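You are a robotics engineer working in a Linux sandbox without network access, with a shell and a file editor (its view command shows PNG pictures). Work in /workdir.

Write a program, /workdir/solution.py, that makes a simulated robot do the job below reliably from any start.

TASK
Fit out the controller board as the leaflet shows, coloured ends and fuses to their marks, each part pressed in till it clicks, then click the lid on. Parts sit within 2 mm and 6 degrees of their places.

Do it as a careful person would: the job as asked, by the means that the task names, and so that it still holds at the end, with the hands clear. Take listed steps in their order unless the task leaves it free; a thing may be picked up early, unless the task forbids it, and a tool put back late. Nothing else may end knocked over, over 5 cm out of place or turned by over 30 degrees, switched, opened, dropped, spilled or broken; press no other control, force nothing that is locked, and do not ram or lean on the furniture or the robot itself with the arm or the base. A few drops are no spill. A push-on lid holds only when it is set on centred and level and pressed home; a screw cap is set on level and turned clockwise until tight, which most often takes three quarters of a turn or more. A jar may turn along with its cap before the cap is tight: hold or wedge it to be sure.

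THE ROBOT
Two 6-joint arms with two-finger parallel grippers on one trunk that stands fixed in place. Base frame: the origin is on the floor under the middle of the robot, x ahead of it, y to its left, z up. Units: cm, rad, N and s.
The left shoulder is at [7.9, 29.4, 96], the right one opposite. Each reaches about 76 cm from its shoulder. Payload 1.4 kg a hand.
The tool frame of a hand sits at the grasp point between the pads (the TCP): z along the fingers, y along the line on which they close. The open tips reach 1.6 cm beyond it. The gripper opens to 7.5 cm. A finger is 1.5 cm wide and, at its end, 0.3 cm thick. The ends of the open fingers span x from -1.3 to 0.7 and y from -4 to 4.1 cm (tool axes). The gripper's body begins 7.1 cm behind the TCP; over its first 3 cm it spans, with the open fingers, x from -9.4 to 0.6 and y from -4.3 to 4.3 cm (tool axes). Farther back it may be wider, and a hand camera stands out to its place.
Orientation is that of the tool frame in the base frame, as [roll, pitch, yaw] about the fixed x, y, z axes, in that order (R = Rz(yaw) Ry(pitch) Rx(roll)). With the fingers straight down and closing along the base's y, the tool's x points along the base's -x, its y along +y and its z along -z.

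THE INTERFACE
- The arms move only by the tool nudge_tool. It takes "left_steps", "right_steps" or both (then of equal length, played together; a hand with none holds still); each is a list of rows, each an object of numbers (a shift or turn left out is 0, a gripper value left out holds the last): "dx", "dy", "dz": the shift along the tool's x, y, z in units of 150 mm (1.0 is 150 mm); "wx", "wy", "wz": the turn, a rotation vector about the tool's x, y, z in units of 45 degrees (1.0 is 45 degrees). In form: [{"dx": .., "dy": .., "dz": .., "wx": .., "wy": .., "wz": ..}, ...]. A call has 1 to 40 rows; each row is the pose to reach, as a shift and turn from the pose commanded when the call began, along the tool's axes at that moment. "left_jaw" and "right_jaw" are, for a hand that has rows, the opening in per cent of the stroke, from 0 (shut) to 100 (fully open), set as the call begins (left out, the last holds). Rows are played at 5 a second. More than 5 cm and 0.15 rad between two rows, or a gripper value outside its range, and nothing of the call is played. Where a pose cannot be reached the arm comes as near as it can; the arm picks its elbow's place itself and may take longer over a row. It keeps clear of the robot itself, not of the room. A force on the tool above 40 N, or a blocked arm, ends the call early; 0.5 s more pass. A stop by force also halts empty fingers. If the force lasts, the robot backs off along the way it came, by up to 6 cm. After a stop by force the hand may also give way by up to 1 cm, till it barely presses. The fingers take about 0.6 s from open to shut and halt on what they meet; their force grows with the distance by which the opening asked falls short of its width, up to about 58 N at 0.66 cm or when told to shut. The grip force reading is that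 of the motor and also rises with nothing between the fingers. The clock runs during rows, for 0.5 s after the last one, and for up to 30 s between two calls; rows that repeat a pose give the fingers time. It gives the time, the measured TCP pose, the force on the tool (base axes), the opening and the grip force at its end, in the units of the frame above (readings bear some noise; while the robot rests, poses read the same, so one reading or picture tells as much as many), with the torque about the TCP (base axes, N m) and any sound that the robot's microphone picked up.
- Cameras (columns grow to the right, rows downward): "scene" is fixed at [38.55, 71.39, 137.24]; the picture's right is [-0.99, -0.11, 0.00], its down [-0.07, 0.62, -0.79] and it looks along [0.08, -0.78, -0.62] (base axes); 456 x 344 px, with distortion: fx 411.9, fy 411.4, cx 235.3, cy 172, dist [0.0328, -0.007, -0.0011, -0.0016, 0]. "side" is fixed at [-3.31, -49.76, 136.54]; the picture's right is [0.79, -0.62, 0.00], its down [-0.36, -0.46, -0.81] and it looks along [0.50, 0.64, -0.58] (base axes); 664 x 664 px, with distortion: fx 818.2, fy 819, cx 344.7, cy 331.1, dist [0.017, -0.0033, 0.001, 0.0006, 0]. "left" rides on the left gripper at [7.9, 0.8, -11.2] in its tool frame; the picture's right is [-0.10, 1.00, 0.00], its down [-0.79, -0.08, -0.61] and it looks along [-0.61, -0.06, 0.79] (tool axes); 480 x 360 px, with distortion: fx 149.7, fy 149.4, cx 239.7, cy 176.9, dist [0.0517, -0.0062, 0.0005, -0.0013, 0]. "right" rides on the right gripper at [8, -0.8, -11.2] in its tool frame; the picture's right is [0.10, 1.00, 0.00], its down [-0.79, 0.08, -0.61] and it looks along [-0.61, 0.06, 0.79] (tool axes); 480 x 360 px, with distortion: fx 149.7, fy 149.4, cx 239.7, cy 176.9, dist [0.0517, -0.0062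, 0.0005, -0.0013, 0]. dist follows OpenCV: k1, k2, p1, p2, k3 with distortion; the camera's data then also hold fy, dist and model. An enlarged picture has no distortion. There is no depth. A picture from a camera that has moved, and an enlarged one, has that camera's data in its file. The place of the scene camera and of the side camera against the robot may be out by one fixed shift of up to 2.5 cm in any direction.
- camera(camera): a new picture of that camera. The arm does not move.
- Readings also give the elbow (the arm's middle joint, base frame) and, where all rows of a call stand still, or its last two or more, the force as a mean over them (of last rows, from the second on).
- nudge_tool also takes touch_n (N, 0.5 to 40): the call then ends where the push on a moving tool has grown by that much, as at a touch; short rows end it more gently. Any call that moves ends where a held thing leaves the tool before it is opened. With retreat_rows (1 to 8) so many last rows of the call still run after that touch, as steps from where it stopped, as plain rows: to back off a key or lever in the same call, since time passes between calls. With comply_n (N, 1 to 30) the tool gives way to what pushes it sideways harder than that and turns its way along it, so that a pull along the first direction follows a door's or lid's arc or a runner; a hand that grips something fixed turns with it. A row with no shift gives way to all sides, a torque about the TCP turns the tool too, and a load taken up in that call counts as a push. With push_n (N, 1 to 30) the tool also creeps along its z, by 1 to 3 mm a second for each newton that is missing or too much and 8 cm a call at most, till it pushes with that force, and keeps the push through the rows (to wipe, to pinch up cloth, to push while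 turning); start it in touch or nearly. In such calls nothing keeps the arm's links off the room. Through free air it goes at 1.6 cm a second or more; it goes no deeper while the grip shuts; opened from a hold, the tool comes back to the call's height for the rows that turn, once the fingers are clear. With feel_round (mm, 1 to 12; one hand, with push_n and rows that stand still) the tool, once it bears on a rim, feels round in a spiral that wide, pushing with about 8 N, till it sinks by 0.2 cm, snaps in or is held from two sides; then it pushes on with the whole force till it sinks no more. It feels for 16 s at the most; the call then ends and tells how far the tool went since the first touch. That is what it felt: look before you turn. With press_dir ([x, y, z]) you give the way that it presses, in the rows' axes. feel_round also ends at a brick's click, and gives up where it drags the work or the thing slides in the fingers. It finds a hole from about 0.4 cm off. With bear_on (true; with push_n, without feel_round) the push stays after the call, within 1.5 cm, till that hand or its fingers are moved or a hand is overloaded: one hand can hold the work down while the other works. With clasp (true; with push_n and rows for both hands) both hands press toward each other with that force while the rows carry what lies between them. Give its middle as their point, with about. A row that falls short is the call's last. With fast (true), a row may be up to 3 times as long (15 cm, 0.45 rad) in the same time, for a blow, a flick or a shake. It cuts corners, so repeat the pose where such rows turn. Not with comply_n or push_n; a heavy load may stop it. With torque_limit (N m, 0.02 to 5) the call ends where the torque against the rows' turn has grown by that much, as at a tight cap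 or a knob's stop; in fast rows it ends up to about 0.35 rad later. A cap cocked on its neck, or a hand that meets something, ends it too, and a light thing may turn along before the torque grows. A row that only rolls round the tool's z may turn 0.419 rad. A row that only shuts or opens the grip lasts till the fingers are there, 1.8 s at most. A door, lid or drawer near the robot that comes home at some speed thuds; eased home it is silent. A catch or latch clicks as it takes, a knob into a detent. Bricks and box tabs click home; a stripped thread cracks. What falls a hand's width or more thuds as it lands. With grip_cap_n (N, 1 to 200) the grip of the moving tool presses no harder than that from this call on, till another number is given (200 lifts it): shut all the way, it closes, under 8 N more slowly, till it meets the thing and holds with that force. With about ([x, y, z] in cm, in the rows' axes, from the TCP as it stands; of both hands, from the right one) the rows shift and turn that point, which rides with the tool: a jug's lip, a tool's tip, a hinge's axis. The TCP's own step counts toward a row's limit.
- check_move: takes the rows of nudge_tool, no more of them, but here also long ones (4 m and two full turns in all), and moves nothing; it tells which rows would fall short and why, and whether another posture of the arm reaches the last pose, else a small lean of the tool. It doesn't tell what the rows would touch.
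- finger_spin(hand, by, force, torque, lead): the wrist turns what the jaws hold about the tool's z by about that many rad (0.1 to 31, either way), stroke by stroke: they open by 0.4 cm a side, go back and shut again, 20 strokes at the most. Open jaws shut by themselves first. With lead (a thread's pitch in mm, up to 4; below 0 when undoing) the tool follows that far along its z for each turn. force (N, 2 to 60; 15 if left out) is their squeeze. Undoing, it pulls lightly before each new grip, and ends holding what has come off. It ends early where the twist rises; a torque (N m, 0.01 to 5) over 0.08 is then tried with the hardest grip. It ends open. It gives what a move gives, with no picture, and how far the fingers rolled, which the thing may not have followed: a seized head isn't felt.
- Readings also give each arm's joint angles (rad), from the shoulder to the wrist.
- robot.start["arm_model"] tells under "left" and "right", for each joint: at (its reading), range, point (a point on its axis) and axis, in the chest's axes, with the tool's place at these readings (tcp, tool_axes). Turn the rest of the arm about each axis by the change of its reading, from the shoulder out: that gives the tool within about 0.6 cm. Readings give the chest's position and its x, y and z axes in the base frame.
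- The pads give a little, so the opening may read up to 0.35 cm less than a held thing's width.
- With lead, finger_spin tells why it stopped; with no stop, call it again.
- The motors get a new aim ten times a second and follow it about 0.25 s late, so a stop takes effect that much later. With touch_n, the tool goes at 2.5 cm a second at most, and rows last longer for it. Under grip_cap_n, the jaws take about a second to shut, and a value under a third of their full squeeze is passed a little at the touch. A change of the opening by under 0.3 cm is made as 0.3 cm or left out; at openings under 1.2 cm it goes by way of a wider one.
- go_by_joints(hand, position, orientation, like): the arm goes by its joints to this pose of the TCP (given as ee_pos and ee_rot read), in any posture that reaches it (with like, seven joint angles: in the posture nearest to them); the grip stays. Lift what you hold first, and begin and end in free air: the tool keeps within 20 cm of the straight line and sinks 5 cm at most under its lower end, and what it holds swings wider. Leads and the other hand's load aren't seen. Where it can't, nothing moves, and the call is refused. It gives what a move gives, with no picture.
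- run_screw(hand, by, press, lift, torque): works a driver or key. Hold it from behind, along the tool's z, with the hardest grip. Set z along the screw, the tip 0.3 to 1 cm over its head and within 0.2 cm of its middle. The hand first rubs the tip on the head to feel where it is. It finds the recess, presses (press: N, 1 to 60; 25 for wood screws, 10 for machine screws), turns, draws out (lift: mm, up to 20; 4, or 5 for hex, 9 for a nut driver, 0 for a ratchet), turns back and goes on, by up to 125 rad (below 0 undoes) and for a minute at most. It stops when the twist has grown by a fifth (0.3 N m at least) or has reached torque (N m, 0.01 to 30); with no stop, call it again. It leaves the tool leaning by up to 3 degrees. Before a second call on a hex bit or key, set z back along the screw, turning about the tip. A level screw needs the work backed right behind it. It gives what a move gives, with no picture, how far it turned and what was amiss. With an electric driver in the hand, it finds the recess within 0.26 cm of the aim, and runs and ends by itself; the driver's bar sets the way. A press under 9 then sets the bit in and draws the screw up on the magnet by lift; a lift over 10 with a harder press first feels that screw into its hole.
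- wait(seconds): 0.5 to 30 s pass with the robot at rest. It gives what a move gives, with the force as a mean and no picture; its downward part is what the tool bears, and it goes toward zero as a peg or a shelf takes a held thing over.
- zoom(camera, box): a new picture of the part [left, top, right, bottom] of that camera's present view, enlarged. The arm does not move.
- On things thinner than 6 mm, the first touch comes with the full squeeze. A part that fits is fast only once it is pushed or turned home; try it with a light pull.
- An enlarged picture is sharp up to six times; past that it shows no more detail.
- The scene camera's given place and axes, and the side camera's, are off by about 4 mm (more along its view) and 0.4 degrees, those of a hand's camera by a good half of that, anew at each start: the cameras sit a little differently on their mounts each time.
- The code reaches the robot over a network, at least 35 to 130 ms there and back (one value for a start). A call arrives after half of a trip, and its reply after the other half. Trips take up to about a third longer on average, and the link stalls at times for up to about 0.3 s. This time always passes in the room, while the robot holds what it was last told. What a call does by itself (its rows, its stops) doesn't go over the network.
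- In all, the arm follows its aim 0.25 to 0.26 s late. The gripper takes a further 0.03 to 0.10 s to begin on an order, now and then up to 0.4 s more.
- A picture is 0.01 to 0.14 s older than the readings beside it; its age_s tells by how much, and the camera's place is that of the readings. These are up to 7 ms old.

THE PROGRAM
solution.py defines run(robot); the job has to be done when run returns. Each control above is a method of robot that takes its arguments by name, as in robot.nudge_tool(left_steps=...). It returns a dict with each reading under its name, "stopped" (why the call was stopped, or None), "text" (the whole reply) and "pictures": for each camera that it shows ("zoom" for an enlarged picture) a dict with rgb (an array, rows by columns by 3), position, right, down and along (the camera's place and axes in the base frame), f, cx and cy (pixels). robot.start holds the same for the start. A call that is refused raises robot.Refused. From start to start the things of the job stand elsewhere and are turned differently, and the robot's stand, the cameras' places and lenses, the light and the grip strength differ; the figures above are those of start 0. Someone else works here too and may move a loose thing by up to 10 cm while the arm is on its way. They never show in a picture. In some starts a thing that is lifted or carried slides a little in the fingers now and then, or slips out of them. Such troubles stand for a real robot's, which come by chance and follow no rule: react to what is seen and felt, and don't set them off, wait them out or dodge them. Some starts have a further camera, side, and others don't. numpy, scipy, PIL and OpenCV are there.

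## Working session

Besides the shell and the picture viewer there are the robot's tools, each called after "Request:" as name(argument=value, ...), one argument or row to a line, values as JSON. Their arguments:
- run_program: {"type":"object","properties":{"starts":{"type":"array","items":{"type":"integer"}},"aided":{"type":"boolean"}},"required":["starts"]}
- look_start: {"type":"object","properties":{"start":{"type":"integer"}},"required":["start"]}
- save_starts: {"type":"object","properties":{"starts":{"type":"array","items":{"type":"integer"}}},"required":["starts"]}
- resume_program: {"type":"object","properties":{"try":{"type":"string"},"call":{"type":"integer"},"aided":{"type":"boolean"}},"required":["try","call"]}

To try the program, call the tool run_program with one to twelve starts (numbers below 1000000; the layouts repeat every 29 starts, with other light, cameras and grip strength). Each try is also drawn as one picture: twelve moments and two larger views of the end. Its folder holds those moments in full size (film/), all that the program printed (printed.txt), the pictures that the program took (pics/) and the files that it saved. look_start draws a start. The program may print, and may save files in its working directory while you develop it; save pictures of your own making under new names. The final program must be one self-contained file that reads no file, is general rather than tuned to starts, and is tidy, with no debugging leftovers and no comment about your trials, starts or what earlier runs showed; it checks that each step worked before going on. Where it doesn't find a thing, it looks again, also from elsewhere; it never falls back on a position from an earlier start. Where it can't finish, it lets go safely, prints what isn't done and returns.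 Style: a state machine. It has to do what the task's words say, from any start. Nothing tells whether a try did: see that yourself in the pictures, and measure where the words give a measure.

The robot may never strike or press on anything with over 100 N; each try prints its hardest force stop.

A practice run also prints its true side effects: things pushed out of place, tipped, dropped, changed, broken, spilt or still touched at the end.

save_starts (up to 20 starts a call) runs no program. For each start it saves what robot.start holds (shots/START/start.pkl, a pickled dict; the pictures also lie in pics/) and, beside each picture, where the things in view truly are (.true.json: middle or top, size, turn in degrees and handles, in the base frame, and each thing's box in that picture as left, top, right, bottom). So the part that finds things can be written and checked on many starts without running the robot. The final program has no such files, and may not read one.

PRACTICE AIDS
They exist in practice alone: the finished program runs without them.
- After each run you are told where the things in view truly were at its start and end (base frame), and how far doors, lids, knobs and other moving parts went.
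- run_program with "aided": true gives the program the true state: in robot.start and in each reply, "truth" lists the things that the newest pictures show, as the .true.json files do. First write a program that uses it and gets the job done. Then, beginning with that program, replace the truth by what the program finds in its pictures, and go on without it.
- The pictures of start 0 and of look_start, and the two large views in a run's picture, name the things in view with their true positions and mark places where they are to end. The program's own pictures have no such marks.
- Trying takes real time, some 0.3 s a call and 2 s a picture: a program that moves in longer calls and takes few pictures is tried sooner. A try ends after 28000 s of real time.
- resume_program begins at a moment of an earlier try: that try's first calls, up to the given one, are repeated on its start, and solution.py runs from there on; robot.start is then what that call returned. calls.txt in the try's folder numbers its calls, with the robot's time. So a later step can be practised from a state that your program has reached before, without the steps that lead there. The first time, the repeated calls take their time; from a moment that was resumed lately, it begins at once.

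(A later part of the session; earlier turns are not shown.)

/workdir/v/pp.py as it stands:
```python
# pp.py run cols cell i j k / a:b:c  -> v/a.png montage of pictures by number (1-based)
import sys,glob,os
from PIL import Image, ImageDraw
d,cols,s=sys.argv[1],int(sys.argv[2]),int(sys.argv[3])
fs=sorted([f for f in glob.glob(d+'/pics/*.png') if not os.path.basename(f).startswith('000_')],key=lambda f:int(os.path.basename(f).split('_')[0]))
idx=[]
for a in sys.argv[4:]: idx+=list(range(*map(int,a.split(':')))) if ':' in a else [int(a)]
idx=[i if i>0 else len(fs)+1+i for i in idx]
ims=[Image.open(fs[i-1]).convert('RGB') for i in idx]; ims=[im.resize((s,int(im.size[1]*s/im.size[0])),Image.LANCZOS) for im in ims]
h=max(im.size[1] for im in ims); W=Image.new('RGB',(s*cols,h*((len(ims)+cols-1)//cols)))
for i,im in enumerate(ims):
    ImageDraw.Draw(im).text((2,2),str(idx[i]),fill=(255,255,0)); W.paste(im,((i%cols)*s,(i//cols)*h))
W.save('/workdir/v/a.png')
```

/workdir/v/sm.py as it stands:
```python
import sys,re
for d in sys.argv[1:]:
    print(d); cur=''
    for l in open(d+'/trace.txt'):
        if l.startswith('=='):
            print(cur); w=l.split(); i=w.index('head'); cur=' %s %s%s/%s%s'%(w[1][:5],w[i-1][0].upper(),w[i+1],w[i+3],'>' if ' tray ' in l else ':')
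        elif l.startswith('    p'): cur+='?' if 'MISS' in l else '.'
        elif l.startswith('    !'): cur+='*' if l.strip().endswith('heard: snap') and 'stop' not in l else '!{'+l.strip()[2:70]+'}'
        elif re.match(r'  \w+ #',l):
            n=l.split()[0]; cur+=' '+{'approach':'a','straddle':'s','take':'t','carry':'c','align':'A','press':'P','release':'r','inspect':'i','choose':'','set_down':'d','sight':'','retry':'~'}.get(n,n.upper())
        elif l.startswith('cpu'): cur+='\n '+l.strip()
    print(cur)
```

Request:
run_program(
  starts=[142,132,171,154,157,177,170,164,156,174,155,167],
)

```text
start 142: the program ran to its end; ended at 1131 s after 642 calls; force stops 0; side effects: none; picture: runs/027_start142/film.png
truly, at the start (base frame, cm): controller board middle [41.6, 11.0, 75.0], turned -161.0 degrees; motor driver middle [51.5, -5.7, 75.6], turned -93.0 degrees; motor driver middle [51.3, -10.7, 75.6], turned -93.0 degrees; motor driver middle [51.0, -15.7, 75.6], turned -93.0 degrees; motor driver middle [46.7, -5.5, 75.6], turned -93.0 degrees; motor driver middle [46.5, -10.5, 75.6], turned -93.0 degrees; red blade fuse middle [32.5, -4.8, 75.4], turned -93.0 degrees; blue blade fuse middle [32.3, -9.8, 75.4], turned -93.0 degrees; terminal block middle [41.4, -5.2, 75.4], turned -93.0 degrees; terminal block middle [41.2, -10.2, 75.4], turned -93.0 degrees; plug-in relay middle [45.5, -15.4, 75.8], turned -93.0 degrees; radio module middle [35.4, -14.9, 75.3], turned -93.0 degrees; fan lid middle [40.9, -26.2, 77.5], turned -3.0 degrees; antistatic tray middle [41.4, -17.9, 74.6], turned -93.0 degrees; purple t-shirt middle [35.8, 35.9, 77.9], its own corners (two of the hem, then the upper outer ends) [[39.0, 40.0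, 74.5], [36.5, 35.1, 74.5], [24.6, 34.8, 74.5], [31.9, 38.4, 74.5]], the middle of its top edge [33.4, 36.7, 81.3], 16% lying open; folded teal t-shirt middle [39.1, -48.5, 77.1], turned -89.0 degrees
truly, at the end (base frame, cm): controller board middle [41.6, 11.0, 75.0], turned -161.0 degrees; motor driver middle [36.8, 5.3, 76.4], turned -161.0 degrees; motor driver middle [42.9, 7.4, 76.4], turned -161.0 degrees; motor driver middle [39.8, 6.3, 76.4], turned -162.0 degrees; motor driver middle [45.9, 8.4, 76.4], turned -161.0 degrees; motor driver middle [48.9, 9.4, 76.4], turned -161.0 degrees; red blade fuse middle [47.7, 13.2, 76.1], turned 19.0 degrees; blue blade fuse middle [44.3, 12.1, 76.1], turned 19.0 degrees; terminal block middle [46.4, 16.9, 76.1], turned -161.0 degrees; terminal block middle [42.9, 15.7, 76.1], turned -161.0 degrees; plug-in relay middle [39.6, 12.6, 76.6], turned 19.0 degrees; radio module middle [35.3, 11.0, 76.1], turned -161.0 degrees; fan lid middle [41.6, 11.0, 78.0], turned 19.0 degrees; purple t-shirt middle [35.8, 35.9, 77.9], its own corners (two of the hem, then the upper outer ends) [[39.0, 40.0, 74.5], [36.5, 35.1, 74.5], [24.6, 34.8, 74.5], [31.9, 38.4, 74.5]], the middle of its top edge [33.4, 36.7, 81.3], 16% lying open; laundry basket middle [35.8, 37.0, 77.5], turned -90.0 degrees; folded teal t-shirt middle [39.1, -48.5, 77.1], turned -89.0 degrees
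All parts and the lid have clicked in.

start 132: the program ran to its end; ended at 1044 s after 616 calls; force stops 0; side effects: none; picture: runs/027_start132/film.png
truly, at the start (base frame, cm): controller board middle [50.2, 16.0, 75.0], turned -171.0 degrees; motor driver middle [57.8, 1.5, 75.6], turned -88.0 degrees; motor driver middle [58.0, -3.5, 75.6], turned -88.0 degrees; motor driver middle [58.1, -8.5, 75.6], turned -88.0 degrees; motor driver middle [53.0, 1.4, 75.6], turned -88.0 degrees; motor driver middle [53.2, -3.6, 75.6], turned -88.0 degrees; red blade fuse middle [38.8, 1.0, 75.4], turned -88.0 degrees; blue blade fuse middle [39.0, -4.0, 75.4], turned -88.0 degrees; terminal block middle [47.7, 1.2, 75.4], turned -88.0 degrees; terminal block middle [47.9, -3.8, 75.4], turned -88.0 degrees; plug-in relay middle [52.6, -8.6, 75.8], turned -88.0 degrees; radio module middle [42.5, -8.9, 75.3], turned -88.0 degrees; fan lid middle [48.9, -19.7, 77.5], turned 2.0 degrees; antistatic tray middle [48.7, -11.4, 74.6], turned -88.0 degrees; purple t-shirt middle [45.8, 40.9, 77.9], its own corners (two of the hem, then the upper outer ends) [[49.0, 45.0, 74.5], [46.5, 40.1, 74.5], [34.6, 39.8, 74.5], [41.9, 43.4, 74.5]], the middle of its top edge [43.4, 41.7, 81.3], 16% lying open; folded teal t-shirt middle [49.1, -43.5, 77.1], turned -89.0 degrees
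truly, at the end (base frame, cm): controller board middle [50.2, 16.0, 75.0], turned -171.0 degrees; motor driver middle [44.5, 11.2, 76.4], turned -170.0 degrees; motor driver middle [47.6, 11.8, 76.4], turned -170.0 degrees; motor driver middle [50.8, 12.3, 76.4], turned -170.0 degrees; motor driver middle [57.1, 13.3, 76.4], turned -170.0 degrees; motor driver middle [53.9, 12.8, 76.4], turned -170.0 degrees; red blade fuse middle [56.5, 17.2, 76.1], turned 9.0 degrees; blue blade fuse middle [52.9, 16.7, 76.1], turned 9.0 degrees; terminal block middle [55.8, 21.1, 76.1], turned -171.0 degrees; terminal block middle [52.3, 20.5, 76.1], turned -171.0 degrees; plug-in relay middle [48.4, 18.0, 76.6], turned 9.0 degrees; radio module middle [43.9, 17.2, 76.1], turned -171.0 degrees; fan lid middle [50.2, 16.0, 78.0], turned -171.0 degrees; purple t-shirt middle [45.8, 40.9, 77.9], its own corners (two of the hem, then the upper outer ends) [[49.0, 45.0, 74.5], [46.5, 40.1, 74.5], [34.6, 39.8, 74.5], [41.9, 43.4, 74.5]], the middle of its top edge [43.4, 41.7, 81.3], 16% lying open; laundry basket middle [45.8, 42.0, 77.5], turned -90.0 degrees; folded teal t-shirt middle [49.1, -43.5, 77.1], turned -89.0 degrees
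All parts and the lid have clicked in.

start 171: the program ran to its end; ended at 446 s after 220 calls; force stops 0; side effects: none; picture: runs/027_start171/film.png
truly, at the start (base frame, cm): controller board middle [41.6, 11.0, 75.0], turned -161.0 degrees; motor driver middle [51.5, -5.7, 75.6], turned -93.0 degrees; motor driver middle [51.3, -10.7, 75.6], turned -93.0 degrees; motor driver middle [51.0, -15.7, 75.6], turned -93.0 degrees; motor driver middle [46.7, -5.5, 75.6], turned -93.0 degrees; motor driver middle [46.5, -10.5, 75.6], turned -93.0 degrees; red blade fuse middle [32.5, -4.8, 75.4], turned -93.0 degrees; blue blade fuse middle [32.3, -9.8, 75.4], turned -93.0 degrees; terminal block middle [41.4, -5.2, 75.4], turned -93.0 degrees; terminal block middle [41.2, -10.2, 75.4], turned -93.0 degrees; plug-in relay middle [45.5, -15.4, 75.8], turned -93.0 degrees; radio module middle [35.4, -14.9, 75.3], turned -93.0 degrees; fan lid middle [40.9, -26.2, 77.5], turned -3.0 degrees; antistatic tray middle [41.4, -17.9, 74.6], turned -93.0 degrees; folded teal t-shirt middle [39.1, -48.5, 77.1], turned -89.0 degrees; folded teal t-shirt middle [40.0, -49.2, 75.0], turned -91.0 degrees
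truly, at the end (base frame, cm): controller board middle [54.5, -29.6, 78.2], turned -123.0 degrees; motor driver middle [51.8, -5.8, 75.6], turned -93.0 degrees; motor driver middle [51.5, -10.7, 75.6], turned -93.0 degrees; motor driver middle [51.2, -15.7, 75.6], turned -93.0 degrees; motor driver middle [61.4, -26.5, 77.5], turned -123.0 degrees; motor driver middle [40.4, -15.9, 75.6], turned 177.0 degrees; red blade fuse middle [32.8, -4.7, 75.4], turned -93.0 degrees; blue blade fuse middle [32.5, -9.6, 75.4], turned -93.0 degrees; terminal block middle [41.7, -5.2, 75.4], turned -93.0 degrees; terminal block middle [41.4, -10.2, 75.4], turned -93.0 degrees; plug-in relay middle [45.7, -15.4, 75.8], turned -93.0 degrees; radio module middle [35.6, -14.8, 75.3], turned -93.0 degrees; fan lid middle [41.0, -26.2, 77.5], turned -3.0 degrees; purple t-shirt middle [35.8, 35.9, 77.9], its own corners (two of the hem, then the upper outer ends) [[39.0, 40.0, 74.5], [36.5, 35.1, 74.5], [24.6, 34.8, 74.5], [31.9, 38.4, 74.5]], the middle of its top edge [33.4, 36.7, 81.3], 16% lying open; laundry basket middle [35.8, 37.0, 77.5], turned -90.0 degrees; folded teal t-shirt middle [39.1, -48.5, 77.1], turned -89.0 degrees
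Stopped: the board, the tray or the lid is not to be seen.
Not fitted: motor driver, motor driver, motor driver, motor driver, red fuse, blue fuse, terminal block, terminal block, relay, radio module, lid

start 154: the program ran to its end; ended at 895 s after 535 calls; force stops 0; side effects: none; picture: runs/027_start154/film.png
truly, at the start (base frame, cm): controller board middle [35.7, 17.0, 75.0], turned -175.0 degrees; motor driver middle [51.4, 1.8, 75.6], turned -85.0 degrees; motor driver middle [51.8, -3.2, 75.6], turned -85.0 degrees; motor driver middle [52.2, -8.2, 75.6], turned -85.0 degrees; motor driver middle [46.6, 1.4, 75.6], turned -85.0 degrees; motor driver middle [47.0, -3.6, 75.6], turned -85.0 degrees; red blade fuse middle [32.5, 0.2, 75.4], turned -85.0 degrees; blue blade fuse middle [32.9, -4.7, 75.4], turned -85.0 degrees; terminal block middle [41.3, 1.0, 75.4], turned -85.0 degrees; terminal block middle [41.7, -4.0, 75.4], turned -85.0 degrees; plug-in relay middle [46.7, -8.6, 75.8], turned -85.0 degrees; radio module middle [36.7, -9.4, 75.3], turned -85.0 degrees; fan lid middle [43.7, -19.9, 77.5], turned 5.0 degrees; folded teal t-shirt middle [39.1, -43.5, 77.1], turned -89.0 degrees; folded teal t-shirt middle [40.0, -44.2, 75.0], turned -91.0 degrees; purple t-shirt middle [35.8, 40.9, 77.9], its own corners (two of the hem, then the upper outer ends) [[39.0, 45.0, 74.5], [36.5, 40.1, 74.5], [24.6, 39.8, 74.5], [31.9, 43.4, 74.5]], the middle of its top edge [33.4, 41.7, 81.3], 16% lying open
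truly, at the end (base frame, cm): controller board middle [35.7, 17.1, 75.0], turned -175.0 degrees; motor driver middle [39.3, 13.6, 76.4], turned -175.0 degrees; motor driver middle [29.7, 12.7, 76.4], turned -174.0 degrees; motor driver middle [32.9, 13.0, 76.4], turned -174.0 degrees; motor driver middle [42.5, 13.9, 76.4], turned -174.0 degrees; motor driver middle [36.1, 13.3, 76.4], turned -174.0 degrees; red blade fuse middle [42.1, 17.9, 76.1], turned 6.0 degrees; blue blade fuse middle [38.5, 17.6, 76.1], turned 5.0 degrees; terminal block middle [41.7, 21.8, 76.1], turned -174.0 degrees; terminal block middle [38.1, 21.5, 76.1], turned -175.0 degrees; plug-in relay middle [34.1, 19.2, 76.6], turned 5.0 degrees; radio module middle [29.6, 18.7, 76.1], turned -175.0 degrees; fan lid middle [35.8, 17.1, 78.1], turned 5.0 degrees; purple t-shirt middle [35.8, 40.9, 77.9], its own corners (two of the hem, then the upper outer ends) [[39.0, 45.0, 74.5], [36.5, 40.1, 74.5], [24.6, 39.8, 74.5], [31.9, 43.4, 74.5]], the middle of its top edge [33.4, 41.7, 81.3], 16% lying open; folded teal t-shirt middle [39.1, -43.5, 77.1], turned -89.0 degrees; laundry basket middle [35.8, 42.0, 77.5], turned -90.0 degrees
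Stopped: the lid stands in its socket and cannot be gripped.
Not fitted: lid

start 157: the program ran to its end; ended at 830 s after 499 calls; force stops 0; side effects: none; picture: runs/027_start157/film.png
truly, at the start (base frame, cm): controller board middle [41.9, 15.5, 75.0], turned -92.0 degrees; motor driver middle [50.4, 0.2, 75.6], turned -89.0 degrees; motor driver middle [50.5, -4.8, 75.6], turned -89.0 degrees; motor driver middle [50.6, -9.8, 75.6], turned -89.0 degrees; motor driver middle [45.6, 0.1, 75.6], turned -89.0 degrees; motor driver middle [45.7, -4.9, 75.6], turned -89.0 degrees; red blade fuse middle [31.4, -0.1, 75.4], turned -89.0 degrees; blue blade fuse middle [31.5, -5.1, 75.4], turned -89.0 degrees; terminal block middle [40.3, 0.0, 75.4], turned -89.0 degrees; terminal block middle [40.4, -5.0, 75.4], turned -89.0 degrees; plug-in relay middle [45.1, -9.9, 75.8], turned -89.0 degrees; radio module middle [35.0, -10.1, 75.3], turned -89.0 degrees; fan lid middle [41.3, -20.9, 77.5], turned 1.0 degrees; antistatic tray middle [41.1, -12.6, 74.6], turned -89.0 degrees; folded teal t-shirt middle [39.1, -43.5, 77.1], turned -89.0 degrees; folded teal t-shirt middle [40.0, -44.2, 75.0], turned -91.0 degrees
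truly, at the end (base frame, cm): controller board middle [41.9, 15.5, 75.0], turned -92.0 degrees; motor driver middle [45.8, 18.6, 76.4], turned -92.0 degrees; motor driver middle [45.5, 9.0, 76.4], turned -92.0 degrees; motor driver middle [45.6, 12.2, 76.4], turned -92.0 degrees; motor driver middle [45.9, 21.8, 76.4], turned -92.0 degrees; motor driver middle [45.7, 15.4, 76.4], turned -91.0 degrees; red blade fuse middle [41.9, 21.9, 76.1], turned 87.0 degrees; blue blade fuse middle [41.8, 18.3, 76.1], turned -92.0 degrees; terminal block middle [38.0, 22.0, 76.1], turned -92.0 degrees; terminal block middle [37.9, 18.4, 76.1], turned -92.0 degrees; plug-in relay middle [39.6, 14.2, 76.6], turned -93.0 degrees; radio module middle [39.6, 9.6, 76.1], turned -92.0 degrees; fan lid middle [41.9, 15.5, 78.0], turned 88.0 degrees; purple t-shirt middle [35.8, 40.9, 77.9], its own corners (two of the hem, then the upper outer ends) [[39.0, 45.0, 74.5], [36.5, 40.1, 74.5], [24.6, 39.8, 74.5], [31.9, 43.4, 74.5]], the middle of its top edge [33.4, 41.7, 81.3], 16% lying open; laundry basket middle [35.8, 42.0, 77.5], turned -90.0 degrees; folded teal t-shirt middle [39.1, -43.5, 77.1], turned -89.0 degrees
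All parts and the lid have clicked in.

start 177: the program ran to its end; ended at 986 s after 583 calls; force stops 0; side effects: none; picture: runs/027_start177/film.png
truly, at the start (base frame, cm): controller board middle [45.7, 10.8, 75.0], turned -87.0 degrees; motor driver middle [52.8, -4.7, 75.6], turned -88.0 degrees; motor driver middle [53.0, -9.7, 75.6], turned -88.0 degrees; motor driver middle [53.2, -14.7, 75.6], turned -88.0 degrees; motor driver middle [48.0, -4.9, 75.6], turned -88.0 degrees; motor driver middle [48.2, -9.9, 75.6], turned -88.0 degrees; red blade fuse middle [33.8, -5.5, 75.4], turned -88.0 degrees; blue blade fuse middle [34.0, -10.5, 75.4], turned -88.0 degrees; terminal block middle [42.7, -5.1, 75.4], turned -88.0 degrees; terminal block middle [42.9, -10.1, 75.4], turned -88.0 degrees; plug-in relay middle [47.7, -14.9, 75.8], turned -88.0 degrees; radio module middle [37.6, -15.3, 75.3], turned -88.0 degrees; fan lid middle [44.2, -26.0, 77.5], turned 2.0 degrees; antistatic tray middle [43.8, -17.8, 74.6], turned -88.0 degrees; purple t-shirt middle [35.8, 35.9, 77.9], its own corners (two of the hem, then the upper outer ends) [[39.0, 40.0, 74.5], [36.5, 35.1, 74.5], [24.6, 34.8, 74.5], [31.9, 38.4, 74.5]], the middle of its top edge [33.4, 36.7, 81.3], 16% lying open; laundry basket middle [35.8, 37.0, 77.5], turned -90.0 degrees
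truly, at the end (base frame, cm): controller board middle [45.6, 10.8, 75.0], turned -87.0 degrees; motor driver middle [49.1, 17.4, 76.4], turned -87.0 degrees; motor driver middle [49.3, 14.2, 76.4], turned -87.0 degrees; motor driver middle [49.4, 11.0, 76.4], turned -86.0 degrees; motor driver middle [49.8, 4.6, 76.4], turned -87.0 degrees; motor driver middle [49.6, 7.8, 76.4], turned -87.0 degrees; red blade fuse middle [45.1, 17.2, 76.1], turned -87.0 degrees; blue blade fuse middle [45.3, 13.6, 76.1], turned -87.0 degrees; terminal block middle [41.4, 13.4, 76.1], turned -87.0 degrees; terminal block middle [41.2, 17.0, 76.1], turned -87.0 degrees; plug-in relay middle [43.5, 9.3, 76.6], turned -87.0 degrees; radio module middle [43.8, 4.7, 76.1], turned -87.0 degrees; fan lid middle [45.6, 10.8, 78.0], turned -87.0 degrees; purple t-shirt middle [35.8, 35.9, 77.9], its own corners (two of the hem, then the upper outer ends) [[39.0, 40.0, 74.5], [36.5, 35.1, 74.5], [24.6, 34.8, 74.5], [31.9, 38.4, 74.5]], the middle of its top edge [33.4, 36.7, 81.3], 16% lying open; laundry basket middle [35.8, 37.0, 77.5], turned -90.0 degrees; folded teal t-shirt middle [39.1, -48.5, 77.1], turned -89.0 degrees
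All parts and the lid have clicked in.

start 170: the program ran to its end; ended at 1252 s after 712 calls; force stops 0; side effects: none; picture: runs/027_start170/film.png
truly, at the start (base frame, cm): controller board middle [52.9, 11.6, 75.0], turned 16.0 degrees; motor driver middle [57.8, -6.4, 75.6], turned -90.0 degrees; motor driver middle [57.8, -11.4, 75.6], turned -90.0 degrees; motor driver middle [57.8, -16.4, 75.6], turned -90.0 degrees; motor driver middle [53.0, -6.4, 75.6], turned -90.0 degrees; motor driver middle [53.0, -11.4, 75.6], turned -90.0 degrees; red blade fuse middle [38.8, -6.3, 75.4], turned -90.0 degrees; blue blade fuse middle [38.8, -11.3, 75.4], turned -90.0 degrees; terminal block middle [47.7, -6.4, 75.4], turned -90.0 degrees; terminal block middle [47.7, -11.4, 75.4], turned -90.0 degrees; plug-in relay middle [52.3, -16.4, 75.8], turned -90.0 degrees; radio module middle [42.2, -16.4, 75.3], turned -90.0 degrees; fan lid middle [48.2, -27.4, 77.5], turned 0.0 degrees; antistatic tray middle [48.2, -19.1, 74.6], turned -90.0 degrees; folded teal t-shirt middle [49.1, -48.5, 77.1], turned -89.0 degrees; purple t-shirt middle [45.8, 35.9, 77.9], its own corners (two of the hem, then the upper outer ends) [[49.0, 40.0, 74.5], [46.5, 35.1, 74.5], [34.6, 34.8, 74.5], [41.9, 38.4, 74.5]], the middle of its top edge [43.4, 36.7, 81.3], 16% lying open
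truly, at the end (base frame, cm): controller board middle [52.8, 11.6, 75.0], turned 16.0 degrees; motor driver middle [45.6, 13.5, 76.4], turned 16.0 degrees; motor driver middle [48.7, 14.4, 76.4], turned 17.0 degrees; motor driver middle [51.7, 15.3, 76.4], turned 17.0 degrees; motor driver middle [54.8, 16.2, 76.4], turned 17.0 degrees; motor driver middle [57.9, 17.1, 76.4], turned 16.0 degrees; red blade fuse middle [46.7, 9.6, 76.1], turned 17.0 degrees; blue blade fuse middle [50.1, 10.6, 76.1], turned 17.0 degrees; terminal block middle [51.3, 6.9, 76.1], turned 17.0 degrees; terminal block middle [47.8, 5.9, 76.1], turned 17.0 degrees; plug-in relay middle [54.8, 10.0, 76.6], turned 17.0 degrees; radio module middle [59.2, 11.4, 76.1], turned 16.0 degrees; fan lid middle [52.8, 11.6, 78.0], turned -163.0 degrees; purple t-shirt middle [45.8, 35.9, 77.9], its own corners (two of the hem, then the upper outer ends) [[49.0, 40.0, 74.5], [46.5, 35.1, 74.5], [34.6, 34.8, 74.5], [41.9, 38.4, 74.5]], the middle of its top edge [43.4, 36.7, 81.3], 16% lying open; laundry basket middle [45.8, 37.0, 77.5], turned -90.0 degrees; folded teal t-shirt middle [49.1, -48.5, 77.1], turned -89.0 degrees
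All parts and the lid have clicked in.

start 164: the program ran to its end; ended at 971 s after 559 calls; force stops 0; side effects: none; picture: runs/027_start164/film.png
truly, at the start (base frame, cm): controller board middle [50.5, 19.9, 75.0], turned -26.0 degrees; motor driver middle [56.3, 3.5, 75.6], turned -90.0 degrees; motor driver middle [56.3, -1.5, 75.6], turned -90.0 degrees; motor driver middle [56.3, -6.5, 75.6], turned -90.0 degrees; motor driver middle [51.5, 3.5, 75.6], turned -90.0 degrees; motor driver middle [51.5, -1.5, 75.6], turned -90.0 degrees; red blade fuse middle [37.3, 3.5, 75.4], turned -90.0 degrees; blue blade fuse middle [37.3, -1.5, 75.4], turned -90.0 degrees; terminal block middle [46.2, 3.5, 75.4], turned -90.0 degrees; terminal block middle [46.2, -1.5, 75.4], turned -90.0 degrees; plug-in relay middle [50.8, -6.5, 75.8], turned -90.0 degrees; radio module middle [40.7, -6.5, 75.3], turned -90.0 degrees; fan lid middle [46.8, -17.5, 77.5], turned 0.0 degrees; antistatic tray middle [46.8, -9.2, 74.6], turned -90.0 degrees; folded teal t-shirt middle [44.1, -38.5, 77.1], turned -89.0 degrees; folded teal t-shirt middle [45.0, -39.2, 75.0], turned -91.0 degrees
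truly, at the end (base frame, cm): controller board middle [50.4, 20.0, 75.0], turned -26.0 degrees; motor driver middle [52.1, 23.4, 76.4], turned -26.0 degrees; motor driver middle [46.4, 26.2, 76.4], turned -26.0 degrees; motor driver middle [49.2, 24.8, 76.4], turned -26.0 degrees; motor driver middle [57.8, 20.5, 76.4], turned -27.0 degrees; motor driver middle [55.0, 22.0, 76.4], turned -27.0 degrees; red blade fuse middle [44.6, 22.7, 76.1], turned -26.0 degrees; blue blade fuse middle [47.9, 21.0, 76.1], turned -26.0 degrees; terminal block middle [46.1, 17.6, 76.1], turned -26.0 degrees; terminal block middle [42.9, 19.2, 76.1], turned -26.0 degrees; plug-in relay middle [50.7, 17.4, 76.6], turned -26.0 degrees; radio module middle [54.9, 15.5, 76.1], turned -26.0 degrees; fan lid middle [50.4, 20.0, 78.0], turned -26.0 degrees; purple t-shirt middle [40.8, 45.9, 77.9], its own corners (two of the hem, then the upper outer ends) [[44.0, 50.0, 74.5], [41.5, 45.1, 74.5], [29.6, 44.8, 74.5], [36.9, 48.4, 74.5]], the middle of its top edge [38.4, 46.7, 81.3], 16% lying open; folded teal t-shirt middle [44.1, -38.5, 77.1], turned -89.0 degrees; laundry basket middle [40.8, 47.0, 77.5], turned -90.0 degrees
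All parts and the lid have clicked in.

start 156: the program ran to its end; ended at 1275 s after 718 calls; force stops 0; side effects: none; picture: runs/027_start156/film.png
truly, at the start (base frame, cm): controller board middle [49.4, 11.9, 75.0], turned -174.0 degrees; motor driver middle [56.3, -6.5, 75.6], turned -90.0 degrees; motor driver middle [56.3, -11.5, 75.6], turned -90.0 degrees; motor driver middle [56.3, -16.5, 75.6], turned -90.0 degrees; motor driver middle [51.5, -6.5, 75.6], turned -90.0 degrees; motor driver middle [51.5, -11.5, 75.6], turned -90.0 degrees; red blade fuse middle [37.3, -6.5, 75.4], turned -90.0 degrees; blue blade fuse middle [37.3, -11.5, 75.4], turned -90.0 degrees; terminal block middle [46.2, -6.5, 75.4], turned -90.0 degrees; terminal block middle [46.2, -11.5, 75.4], turned -90.0 degrees; plug-in relay middle [50.8, -16.5, 75.8], turned -90.0 degrees; radio module middle [40.7, -16.5, 75.3], turned -90.0 degrees; fan lid middle [46.8, -27.5, 77.5], turned 0.0 degrees; antistatic tray middle [46.8, -19.2, 74.6], turned -90.0 degrees; folded teal t-shirt middle [44.1, -48.5, 77.1], turned -89.0 degrees; purple t-shirt middle [40.8, 35.9, 77.9], its own corners (two of the hem, then the upper outer ends) [[44.0, 40.0, 74.5], [41.5, 35.1, 74.5], [29.6, 34.8, 74.5], [36.9, 38.4, 74.5]], the middle of its top edge [38.4, 36.7, 81.3], 16% lying open
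truly, at the end (base frame, cm): controller board middle [49.3, 11.9, 75.0], turned -174.0 degrees; motor driver middle [43.3, 7.5, 76.4], turned -174.0 degrees; motor driver middle [46.5, 7.8, 76.4], turned -174.0 degrees; motor driver middle [49.6, 8.1, 76.4], turned -174.0 degrees; motor driver middle [52.8, 8.5, 76.4], turned -174.0 degrees; motor driver middle [56.0, 8.8, 76.4], turned -174.0 degrees; red blade fuse middle [55.6, 12.8, 76.1], turned 6.0 degrees; blue blade fuse middle [52.0, 12.4, 76.1], turned 6.0 degrees; terminal block middle [55.2, 16.6, 76.1], turned -174.0 degrees; terminal block middle [51.6, 16.3, 76.1], turned -174.0 degrees; plug-in relay middle [47.7, 14.0, 76.6], turned 6.0 degrees; radio module middle [43.1, 13.4, 76.1], turned -175.0 degrees; fan lid middle [49.3, 11.9, 78.0], turned -175.0 degrees; purple t-shirt middle [40.8, 35.9, 77.9], its own corners (two of the hem, then the upper outer ends) [[44.0, 40.0, 74.5], [41.5, 35.1, 74.5], [29.6, 34.8, 74.5], [36.9, 38.4, 74.5]], the middle of its top edge [38.4, 36.7, 81.3], 16% lying open; laundry basket middle [40.8, 37.0, 77.5], turned -90.0 degrees; folded teal t-shirt middle [44.1, -48.5, 77.1], turned -89.0 degrees
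All parts and the lid have clicked in.

start 174: the program ran to its end; ended at 1037 s after 621 calls; force stops 0; side effects: none; picture: runs/027_start174/film.png
truly, at the start (base frame, cm): controller board middle [57.7, 21.3, 75.0], turned 0.0 degrees; motor driver middle [56.6, 5.5, 75.6], turned -86.0 degrees; motor driver middle [56.9, 0.5, 75.6], turned -86.0 degrees; motor driver middle [57.2, -4.5, 75.6], turned -86.0 degrees; motor driver middle [51.8, 5.2, 75.6], turned -86.0 degrees; motor driver middle [52.1, 0.2, 75.6], turned -86.0 degrees; red blade fuse middle [37.6, 4.3, 75.4], turned -86.0 degrees; blue blade fuse middle [38.0, -0.7, 75.4], turned -86.0 degrees; terminal block middle [46.5, 4.8, 75.4], turned -86.0 degrees; terminal block middle [46.8, -0.1, 75.4], turned -86.0 degrees; plug-in relay middle [51.8, -4.8, 75.8], turned -86.0 degrees; radio module middle [41.7, -5.5, 75.3], turned -86.0 degrees; fan lid middle [48.5, -16.1, 77.5], turned 4.0 degrees; folded teal t-shirt middle [49.1, -38.5, 77.1], turned -89.0 degrees; folded teal t-shirt middle [50.0, -39.2, 75.0], turned -91.0 degrees; antistatic tray middle [47.9, -7.8, 74.6], turned -86.0 degrees
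truly, at the end (base frame, cm): controller board middle [57.4, 21.4, 75.0], turned 0.0 degrees; motor driver middle [57.4, 25.2, 76.4], turned 0.0 degrees; motor driver middle [51.0, 25.1, 76.4], turned 1.0 degrees; motor driver middle [54.2, 25.1, 76.4], turned 1.0 degrees; motor driver middle [63.8, 25.2, 76.4], turned 0.0 degrees; motor driver middle [60.6, 25.2, 76.4], turned 0.0 degrees; red blade fuse middle [51.0, 21.1, 76.1], turned 0.0 degrees; blue blade fuse middle [54.6, 21.1, 76.1], turned 0.0 degrees; terminal block middle [54.7, 17.2, 76.1], turned 1.0 degrees; terminal block middle [51.1, 17.2, 76.1], turned 1.0 degrees; plug-in relay middle [58.8, 19.2, 76.6], turned 1.0 degrees; radio module middle [63.5, 19.3, 76.1], turned 2.0 degrees; fan lid middle [57.4, 21.4, 78.0], turned 180.0 degrees; purple t-shirt middle [45.8, 45.9, 77.9], its own corners (two of the hem, then the upper outer ends) [[49.0, 50.0, 74.5], [46.5, 45.1, 74.5], [34.6, 44.8, 74.5], [41.9, 48.4, 74.5]], the middle of its top edge [43.4, 46.7, 81.3], 16% lying open; folded teal t-shirt middle [49.1, -38.5, 77.1], turned -89.0 degrees; laundry basket middle [45.8, 47.0, 77.5], turned -90.0 degrees
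All parts and the lid have clicked in.

start 155: the program ran to its end; ended at 1012 s after 587 calls; force stops 0; side effects: none; picture: runs/027_start155/film.png
truly, at the start (base frame, cm): controller board middle [50.0, 18.3, 75.0], turned 11.0 degrees; motor driver middle [58.4, 3.6, 75.6], turned -91.0 degrees; motor driver middle [58.3, -1.4, 75.6], turned -91.0 degrees; motor driver middle [58.2, -6.4, 75.6], turned -91.0 degrees; motor driver middle [53.6, 3.7, 75.6], turned -91.0 degrees; motor driver middle [53.5, -1.3, 75.6], turned -91.0 degrees; red blade fuse middle [39.4, 3.9, 75.4], turned -91.0 degrees; blue blade fuse middle [39.3, -1.1, 75.4], turned -91.0 degrees; terminal block middle [48.3, 3.8, 75.4], turned -91.0 degrees; terminal block middle [48.2, -1.2, 75.4], turned -91.0 degrees; plug-in relay middle [52.7, -6.3, 75.8], turned -91.0 degrees; radio module middle [42.6, -6.2, 75.3], turned -91.0 degrees; fan lid middle [48.6, -17.3, 77.5], turned -1.0 degrees; antistatic tray middle [48.7, -9.0, 74.6], turned -91.0 degrees; folded teal t-shirt middle [49.1, -38.5, 77.1], turned -89.0 degrees; folded teal t-shirt middle [50.0, -39.2, 75.0], turned -91.0 degrees
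truly, at the end (base frame, cm): controller board middle [49.8, 18.3, 75.0], turned 11.0 degrees; motor driver middle [49.1, 22.0, 76.4], turned 12.0 degrees; motor driver middle [45.9, 21.4, 76.4], turned 12.0 degrees; motor driver middle [42.8, 20.8, 76.4], turned 12.0 degrees; motor driver middle [55.4, 23.3, 76.4], turned 11.0 degrees; motor driver middle [52.2, 22.7, 76.4], turned 11.0 degrees; red blade fuse middle [43.7, 16.8, 76.1], turned 11.0 degrees; blue blade fuse middle [47.2, 17.6, 76.1], turned 11.0 degrees; terminal block middle [47.9, 13.7, 76.1], turned 12.0 degrees; terminal block middle [44.4, 13.0, 76.1], turned 12.0 degrees; plug-in relay middle [51.6, 16.5, 76.6], turned -168.0 degrees; radio module middle [56.1, 17.4, 76.1], turned 12.0 degrees; fan lid middle [49.8, 18.3, 78.0], turned 12.0 degrees; purple t-shirt middle [45.8, 45.9, 77.9], its own corners (two of the hem, then the upper outer ends) [[49.0, 50.0, 74.5], [46.5, 45.1, 74.5], [34.6, 44.8, 74.5], [41.9, 48.4, 74.5]], the middle of its top edge [43.4, 46.7, 81.3], 16% lying open; folded teal t-shirt middle [49.1, -38.5, 77.1], turned -89.0 degrees; laundry basket middle [45.8, 47.0, 77.5], turned -90.0 degrees
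All parts and the lid have clicked in.

start 167: the program ran to its end; ended at 1100 s after 632 calls; force stops 0; side effects: none; picture: runs/027_start167/film.png
truly, at the start (base frame, cm): controller board middle [50.9, 15.5, 75.0], turned 178.0 degrees; motor driver middle [56.7, 1.5, 75.6], turned -87.0 degrees; motor driver middle [57.0, -3.5, 75.6], turned -87.0 degrees; motor driver middle [57.2, -8.5, 75.6], turned -87.0 degrees; motor driver middle [51.9, 1.3, 75.6], turned -87.0 degrees; motor driver middle [52.2, -3.7, 75.6], turned -87.0 degrees; red blade fuse middle [37.8, 0.7, 75.4], turned -87.0 degrees; blue blade fuse middle [38.0, -4.3, 75.4], turned -87.0 degrees; terminal block middle [46.6, 1.1, 75.4], turned -87.0 degrees; terminal block middle [46.9, -3.9, 75.4], turned -87.0 degrees; plug-in relay middle [51.7, -8.7, 75.8], turned -87.0 degrees; radio module middle [41.6, -9.2, 75.3], turned -87.0 degrees; fan lid middle [48.2, -19.9, 77.5], turned 3.0 degrees; antistatic tray middle [47.8, -11.6, 74.6], turned -87.0 degrees; purple t-shirt middle [45.8, 40.9, 77.9], its own corners (two of the hem, then the upper outer ends) [[49.0, 45.0, 74.5], [46.5, 40.1, 74.5], [34.6, 39.8, 74.5], [41.9, 43.4, 74.5]], the middle of its top edge [43.4, 41.7, 81.3], 16% lying open; laundry basket middle [45.8, 42.0, 77.5], turned -90.0 degrees
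truly, at the end (base frame, cm): controller board middle [50.9, 15.5, 75.0], turned 178.0 degrees; motor driver middle [44.4, 12.0, 76.4], turned 179.0 degrees; motor driver middle [47.6, 11.8, 76.4], turned 179.0 degrees; motor driver middle [50.7, 11.7, 76.4], turned 178.0 degrees; motor driver middle [53.9, 11.6, 76.4], turned 178.0 degrees; motor driver middle [57.1, 11.5, 76.4], turned 178.0 degrees; red blade fuse middle [57.3, 15.5, 76.1], turned -2.0 degrees; blue blade fuse middle [53.7, 15.6, 76.1], turned -2.0 degrees; terminal block middle [53.9, 19.5, 76.1], turned 178.0 degrees; terminal block middle [57.5, 19.4, 76.1], turned 178.0 degrees; plug-in relay middle [49.6, 17.7, 76.6], turned -2.0 degrees; radio module middle [45.0, 17.9, 76.1], turned 177.0 degrees; fan lid middle [50.9, 15.5, 78.0], turned 178.0 degrees; purple t-shirt middle [45.8, 40.9, 77.9], its own corners (two of the hem, then the upper outer ends) [[49.0, 45.0, 74.5], [46.5, 40.1, 74.5], [34.6, 39.8, 74.5], [41.9, 43.4, 74.5]], the middle of its top edge [43.4, 41.7, 81.3], 16% lying open; laundry basket middle [45.8, 42.0, 77.5], turned -90.0 degrees; folded teal t-shirt middle [49.1, -43.5, 77.1], turned -89.0 degrees
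All parts and the lid have clicked in.
```

```bash
cd /workdir && python3 v/sm.py runs/027_start171 | cut -c1-900; sed -n 45,130p runs/027_start171/trace.txt | cut -c1-190
```

```text
runs/027_start171
 CALIBRATE.. SURVEY............ SEARCH........... 
 motor L90/25: a. s... t? c . A.. P....*. r i. 
 motor R90/10> a. s... t. c d. r i. 
 motor L90/15: a? FORGET SEARCH. 
 motor R180/25: a. s... t. c . A..... P.......... REGRIP?? P???????? ~ ?????!{196 heard: thud}.?? PUT_BACK c d. r i.  FINISH
 cpu 49.478785865 pics 104
  press #61
    p38 board 0.77/280 motor 0.70/139 off[-0.01 -0.09  0.23| 0.1 -0.1  0.1] held[ 0.01  0.25  0.05| 0.0 -0.4 -0.0] F[-3.  1.  2.] w1.02
    p39 board 0.77/285 motor 0.74/141 off[-0.01 -0.05  0.13|-0.1 -0.1  0.0] held[ 0.01  0.25  0.05| 0.0 -0.4 -0.0] F[ 2. -1.  3.] w1.02
    p40 board 0.75/280 motor 0.72/136 off[-0.01 -0.03  0.11|-0.1 -0.1  0.0] held[ 0.01  0.25  0.05| 0.0 -0.4 -0.0] F[-4.  2.  9.] w1.02
    p41 board 0.77/287 motor 0.77/146 off[-0.02 -0.05  0.11|-0.0 -0.1  0.1] held[ 0.01  0.25  0.05| 0.0 -0.4 -0.0] F[ 3. -1. 13.] w1.02
    ! 70 heard: snap
    p42 board 0.80/301 motor 0.71/139 off[ 0.02 -0.08  0.01|-0.3 -0.3  0.0] held[ 0.01  0.25  0.05| 0.0 -0.4  0.0] F[ 1. -0. 16.] w1.02
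  release #71
  inspect #74
    p43 board 0.79/388 motor 0.72/175 off[-0.00 -0.09 -0.02|-2.2  0.3 -0.5] F[ 0.  0. -3.] w1.92
  choose #75
== motor driver right head 90 lean 10 cost 2.5 at [46.6 -9.7 74.1] to tray [36.6 -7.2]
  approach #75
    p44 motor 0.82/174 tool[-0.47  0.78  3.75| 0.9  0.1  0.1] F[-7. -4.  0.] w2.36
  straddle #78
    p45 motor 0.77/237 tool[-0.07 -0.06  1.68| 0.4 -0.1 -0.1] F[-4. -2.  2.] w2.36
    p46 motor 0.79/231 tool[ 0.03 -0.25  0.55| 0.1 -0.2 -0.1] F[-6. -3.  2.] w2.36
    p47 motor 0.81/236 tool[ 0.07 -0.12  0.07| 0.1 -0.2 -0.2] F[-7. -3.  1.] w2.36
  take #84
    p48 motor 0.69/149 held[-0.00  0.00 -0.02| 0.1  0.1  0.4] F[ 0.  1. -3.] w0.98
  carry #87
  set_down #88
    p50 motor 0.74/181 off[ 0.04 -0.12  1.35|-0.1 -0.1 -0.0] held[-0.00  0.00 -0.02| 0.1  0.1  0.4] F[-0. -0.  2.] w0.98
  release #95
  inspect #97
    p51 motor 0.81/211 tool[-0.01 -0.01  3.18| 0.1 -0.4 -0.5] F[ 1.  0. -3.] w1.90
  choose #98
== motor driver left head 90 lean 15 cost 0.0 at [36.5 -7.3 74.1] to slot [45.6  9.1]
  approach #98
    p52 motor 0.00/0 MISS tool[ 0.00  0.44  4.00| 0.7  0.2  0.0] F[-6.  7.  0.] w2.32
  forget #101
  search #101
    p54 motor 0.85/50 tool[ 2.94 -15.56 19.42| 2.8  0.2 13.0] F[ 3. -2. -1.] w7.50
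  choose #104
== motor driver right head 180 lean 25 cost 2.3 at [ 40.1 -13.5  74.1] to slot [45.6  9.1]
  approach #104
    p55 motor 0.86/98 tool[ 0.13  0.40  3.81|-0.3 -0.1 -1.7] F[-0. -0.  3.] w3.29
  straddle #107
    p56 motor 0.78/110 tool[ 0.19  0.11  1.51| 0.2 -0.5 -0.2] F[-1. -1.  2.] w3.29
    p57 motor 0.85/123 tool[ 0.11  0.06  0.47| 0.1 -0.4 -0.1] F[-0. -0.  2.] w3.29
    p58 motor 0.74/103 tool[ 0.19  0.05 -0.08|-0.0 -0.4 -0.1] F[ 0. -0.  2.] w3.29
  take #113
    p59 motor 0.83/95 held[-0.10 -0.02  0.12|-0.2 -0.1  0.2] F[ 1.  0. -4.] w1.94
  carry #116
  sight #117
    p60 board 0.88/464
  align #118
    p61 board 0.72/258 motor 0.75/57 off[ 0.29  0.06  0.98| 0.3 -0.3 -0.0] held[-0.10 -0.02  0.12|-0.2 -0.0  0.2] F[1. 1. 1.] w1.94
    p62 board 0.74/280 motor 0.83/62 off[ 0.27 -0.07  0.53|-0.1  0.1  0.1] held[-0.10 -0.02  0.12|-0.2 -0.0  0.2] F[3. 3. 0.] w1.94
    p63 board 0.73/273 motor 0.72/55 off[ 0.12 -0.15  0.77|-0.1  0.2  0.1] held[-0.10 -0.02  0.12|-0.2 -0.0  0.2] F[-2. -2.  1.] w1.94
    p64 board 0.72/277 motor 0.79/55 off[ 0.17 -0.12  0.73|-0.0  0.2  0.1] held[-0.10 -0.02  0.12|-0.2 -0.0  0.2] F[2. 2. 1.] w1.94
    p65 board 0.70/246 motor 0.64/47 off[ 0.05  0.07  0.80|-0.0 -0.0 -0.1] held[-0.11 -0.02  0.12|-0.2 -0.0  0.2] F[-7. -6.  1.] w1.94
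  press #128
    p66 board 0.71/256 motor 0.67/49 off[ 0.22  0.16  0.23| 0.3 -0.3 -0.2] held[-0.11 -0.02  0.12|-0.2 -0.0  0.2] F[-7. -6.  1.] w1.94
    p67 board 0.65/220 motor 0.71/55 off[ 0.34  0.18 -0.09| 0.2 -0.4 -0.1] held[-0.11 -0.02  0.12|-0.2 -0.0  0.2] F[2. 2. 3.] w1.94
    p68 board 0.65/218 motor 0.69/53 off[ 0.32  0.18 -0.10| 0.3 -0.9 -0.1] held[-0.11 -0.02  0.12|-0.2 -0.0  0.2] F[-6. -7.  8.] w1.94
    p69 board 0.68/221 motor 0.61/47 off[ 0.31  0.17 -0.10| 0.3 -0.8 -0.1] held[-0.11 -0.02  0.12|-0.2 -0.0  0.2] F[-4. -4. 13.] w1.94
    p70 board 0.68/231 motor 0.69/53 off[ 0.29  0.17 -0.12| 0.3 -0.8 -0.0] held[-0.11 -0.02  0.12|-0.2 -0.0  0.2] F[-4. -5. 17.] w1.94
    p71 board 0.67/227 motor 0.75/58 off[ 0.29  0.17 -0.12| 0.3 -0.6 -0.1] held[-0.11 -0.02  0.12|-0.2 -0.0  0.2] F[-3. -4. 20.] w1.94
    p72 board 0.67/224 motor 0.64/56 off[ 0.30  0.17 -0.12| 0.3 -0.7 -0.1] held[-0.11 -0.02  0.12|-0.2 -0.0  0.2] F[-2. -3. 23.] w1.94
    p73 board 0.64/212 motor 0.68/52 off[ 0.29  0.17 -0.14| 0.5 -0.8 -0.1] held[-0.11 -0.02  0.12|-0.2 -0.0  0.2] F[-2. -3. 25.] w1.94
    p74 board 0.66/221 motor 0.72/56 off[ 0.28  0.16 -0.17| 0.5 -0.9 -0.1] held[-0.11 -0.02  0.12|-0.2 -0.0  0.2] F[-2. -3. 26.] w1.94
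    p75 board 0.66/221 motor 0.67/51 off[ 0.26  0.15 -0.19| 0.4 -0.8 -0.1] held[-0.11 -0.02  0.12|-0.2 -0.0  0.2] F[-3. -3. 29.] w1.94
  regrip #148
    p76 motor 0.33/40 MISS off[-0.48 -0.06  0.83|-0.2  0.9 -0.3] aim[0. 0.] F[-1. -1. -2.] w2.64
    p77 motor 0.17/16 MISS off[-0.48 -0.06  0.83|-0.2  0.9 -0.3] aim[0. 0.] F[ 0.  1. -1.] w2.64
  press #155
    p78 board 0.61/244 motor 0.29/27 MISS off[ 0.24  0.03 -0.15| 0.2 -0.4  0.1] aim[0. 0.] held[-0.07  0.00  0.10| 0.0  0.0 -0.0] F[-3. -3.  5.] w1.94 motor 0.41/33 MISS off[ 0.24  0.03 -0.1
    p79 board 0.65/239 motor 0.31/29 MISS off[ 0.22  0.03 -0.18| 0.2 -0.5  0.0] aim[0. 0.] held[-0.07  0.00  0.10| 0.0  0.0 -0.0] F[-7. -7.  4.] w1.94 motor 0.41/33 MISS off[ 0.22  0.03 -0.1
    p80 board 0.63/236 motor 0.33/31 MISS off[ 0.21  0.02 -0.18| 0.2 -0.2  0.0] aim[0. 0.] held[-0.07  0.00  0.10| 0.0  0.0 -0.0] F[ 2.  2. 10.] w1.94 motor 0.40/32 MISS off[ 0.21  0.02 -0.1
    p81 board 0.67/245 motor 0.29/27 MISS off[ 0.21  0.03 -0.18| 0.2 -0.4  0.0] aim[0. 0.] held[-0.07  0.00  0.10| 0.0  0.0 -0.0] F[-2. -2. 11.] w1.94 motor 0.41/33 MISS off[ 0.21  0.03 -0.1
    p82 board 0.66/240 motor 0.30/29 MISS off[ 0.20  0.02 -0.20| 0.2 -0.7 -0.0] aim[0. 0.] held[-0.07  0.00  0.10| 0.0  0.0 -0.0] F[-4. -4. 15.] w1.94 motor 0.42/34 MISS off[ 0.20  0.02 -0.2
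    p83 board 0.65/242 motor 0.32/32 MISS off[ 0.20  0.02 -0.20| 0.0 -0.4 -0.0] aim[0. 0.] held[-0.07  0.00  0.10| 0.0  0.0 -0.0] F[-0.  0. 20.] w1.94 motor 0.40/32 MISS off[ 0.20  0.02 -0.2
    p84 board 0.65/233 motor 0.27/26 MISS off[ 0.21  0.02 -0.20| 0.1 -0.5 -0.0] aim[0. 0.] held[-0.07  0.00  0.10| 0.0  0.0 -0.0] F[ 1.  1. 23.] w1.94 motor 0.37/30 MISS off[ 0.21  0.02 -0.2
    p85 board 0.65/234 motor 0.29/28 MISS off[ 0.20  0.01 -0.22| 0.0 -0.5 -0.1] aim[0. 0.] held[-0.07  0.00  0.10| 0.0  0.0 -0.0] F[-2. -2. 26.] w1.94 motor 0.40/32 MISS off[ 0.20  0.01 -0.2
  retry #171
  sight #172
    p86 board 0.28/179 MISS
    p88 board 0.12/37 MISS
    p89 board 0.07/40 MISS
    p93 board 0.26/43 MISS
    p94 board 0.09/21 MISS
    ! 196 heard: thud
    p96 board 0.41/189
    p97 board 0.40/149 MISS
    p99 board 0.28/63 MISS
```

View /workdir/runs/027_start171/film.png

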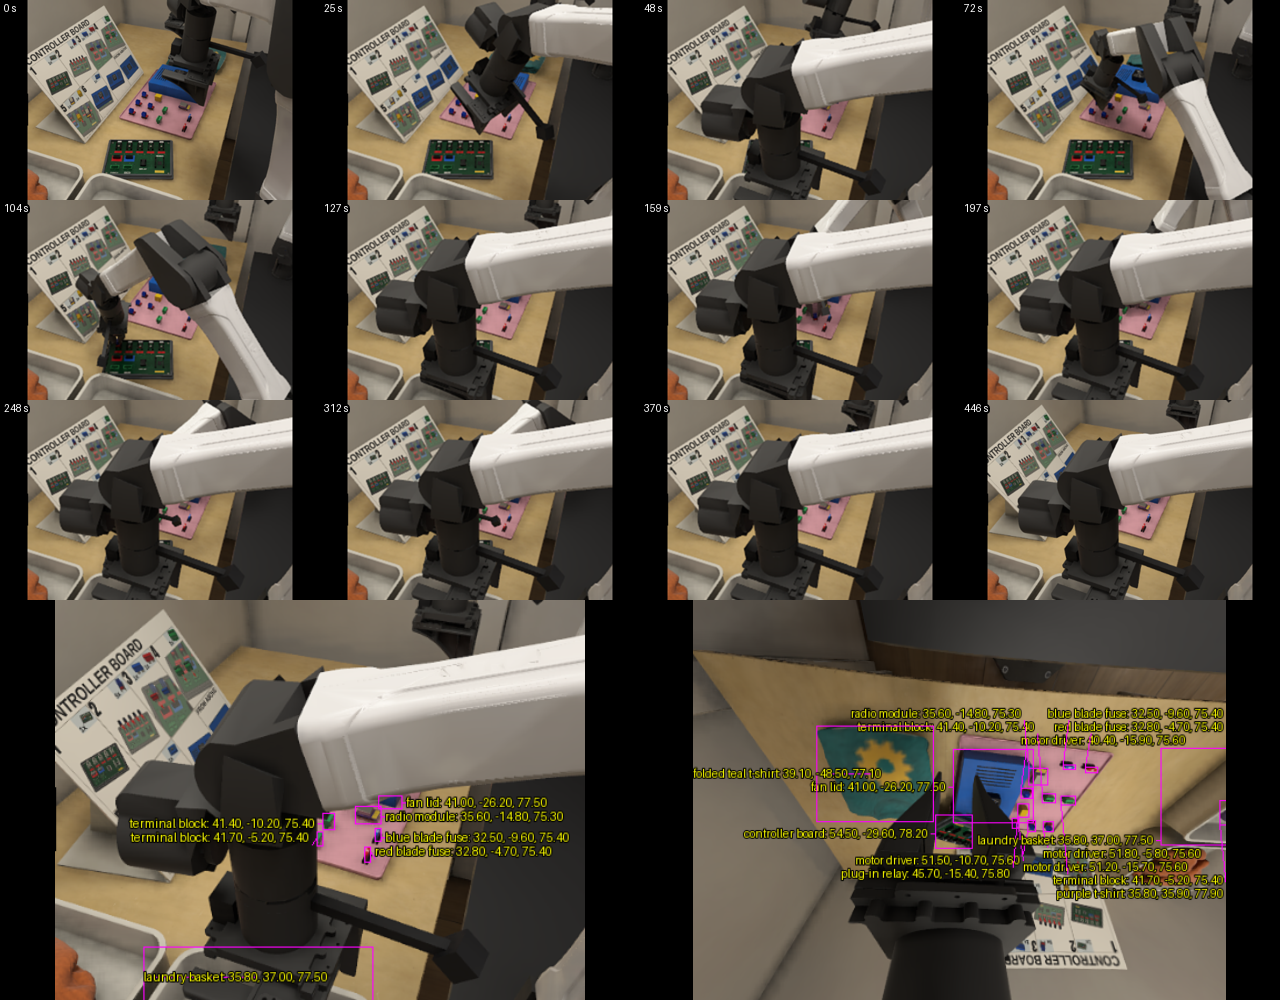

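```bash
cd /workdir && python3 v/pp.py runs/027_start171 4 400 55 58 59 61 62 65 66 67 75 76 85 86; cat v/t61.py
```

```text
exec(open('/workdir/dev/lib.py').read())
d=sys.argv[1]
O=obs(d); ims=[];L=[]
for o in O:
    if o.pic in map(int,sys.argv[2:]):
        v=vw(o)
        ims+= [draw(v,[(SHAPES[o.name],o.guess,oth(o))],k=1,size=420),draw(v,[(SHAPES[o.name],o.T,oth(o))],k=1,size=420)]; L+=['%d guess'%o.pic,'%d fit %.2f'%(o.pic,o.share)]
sheet(ims,4,labels=L)
```

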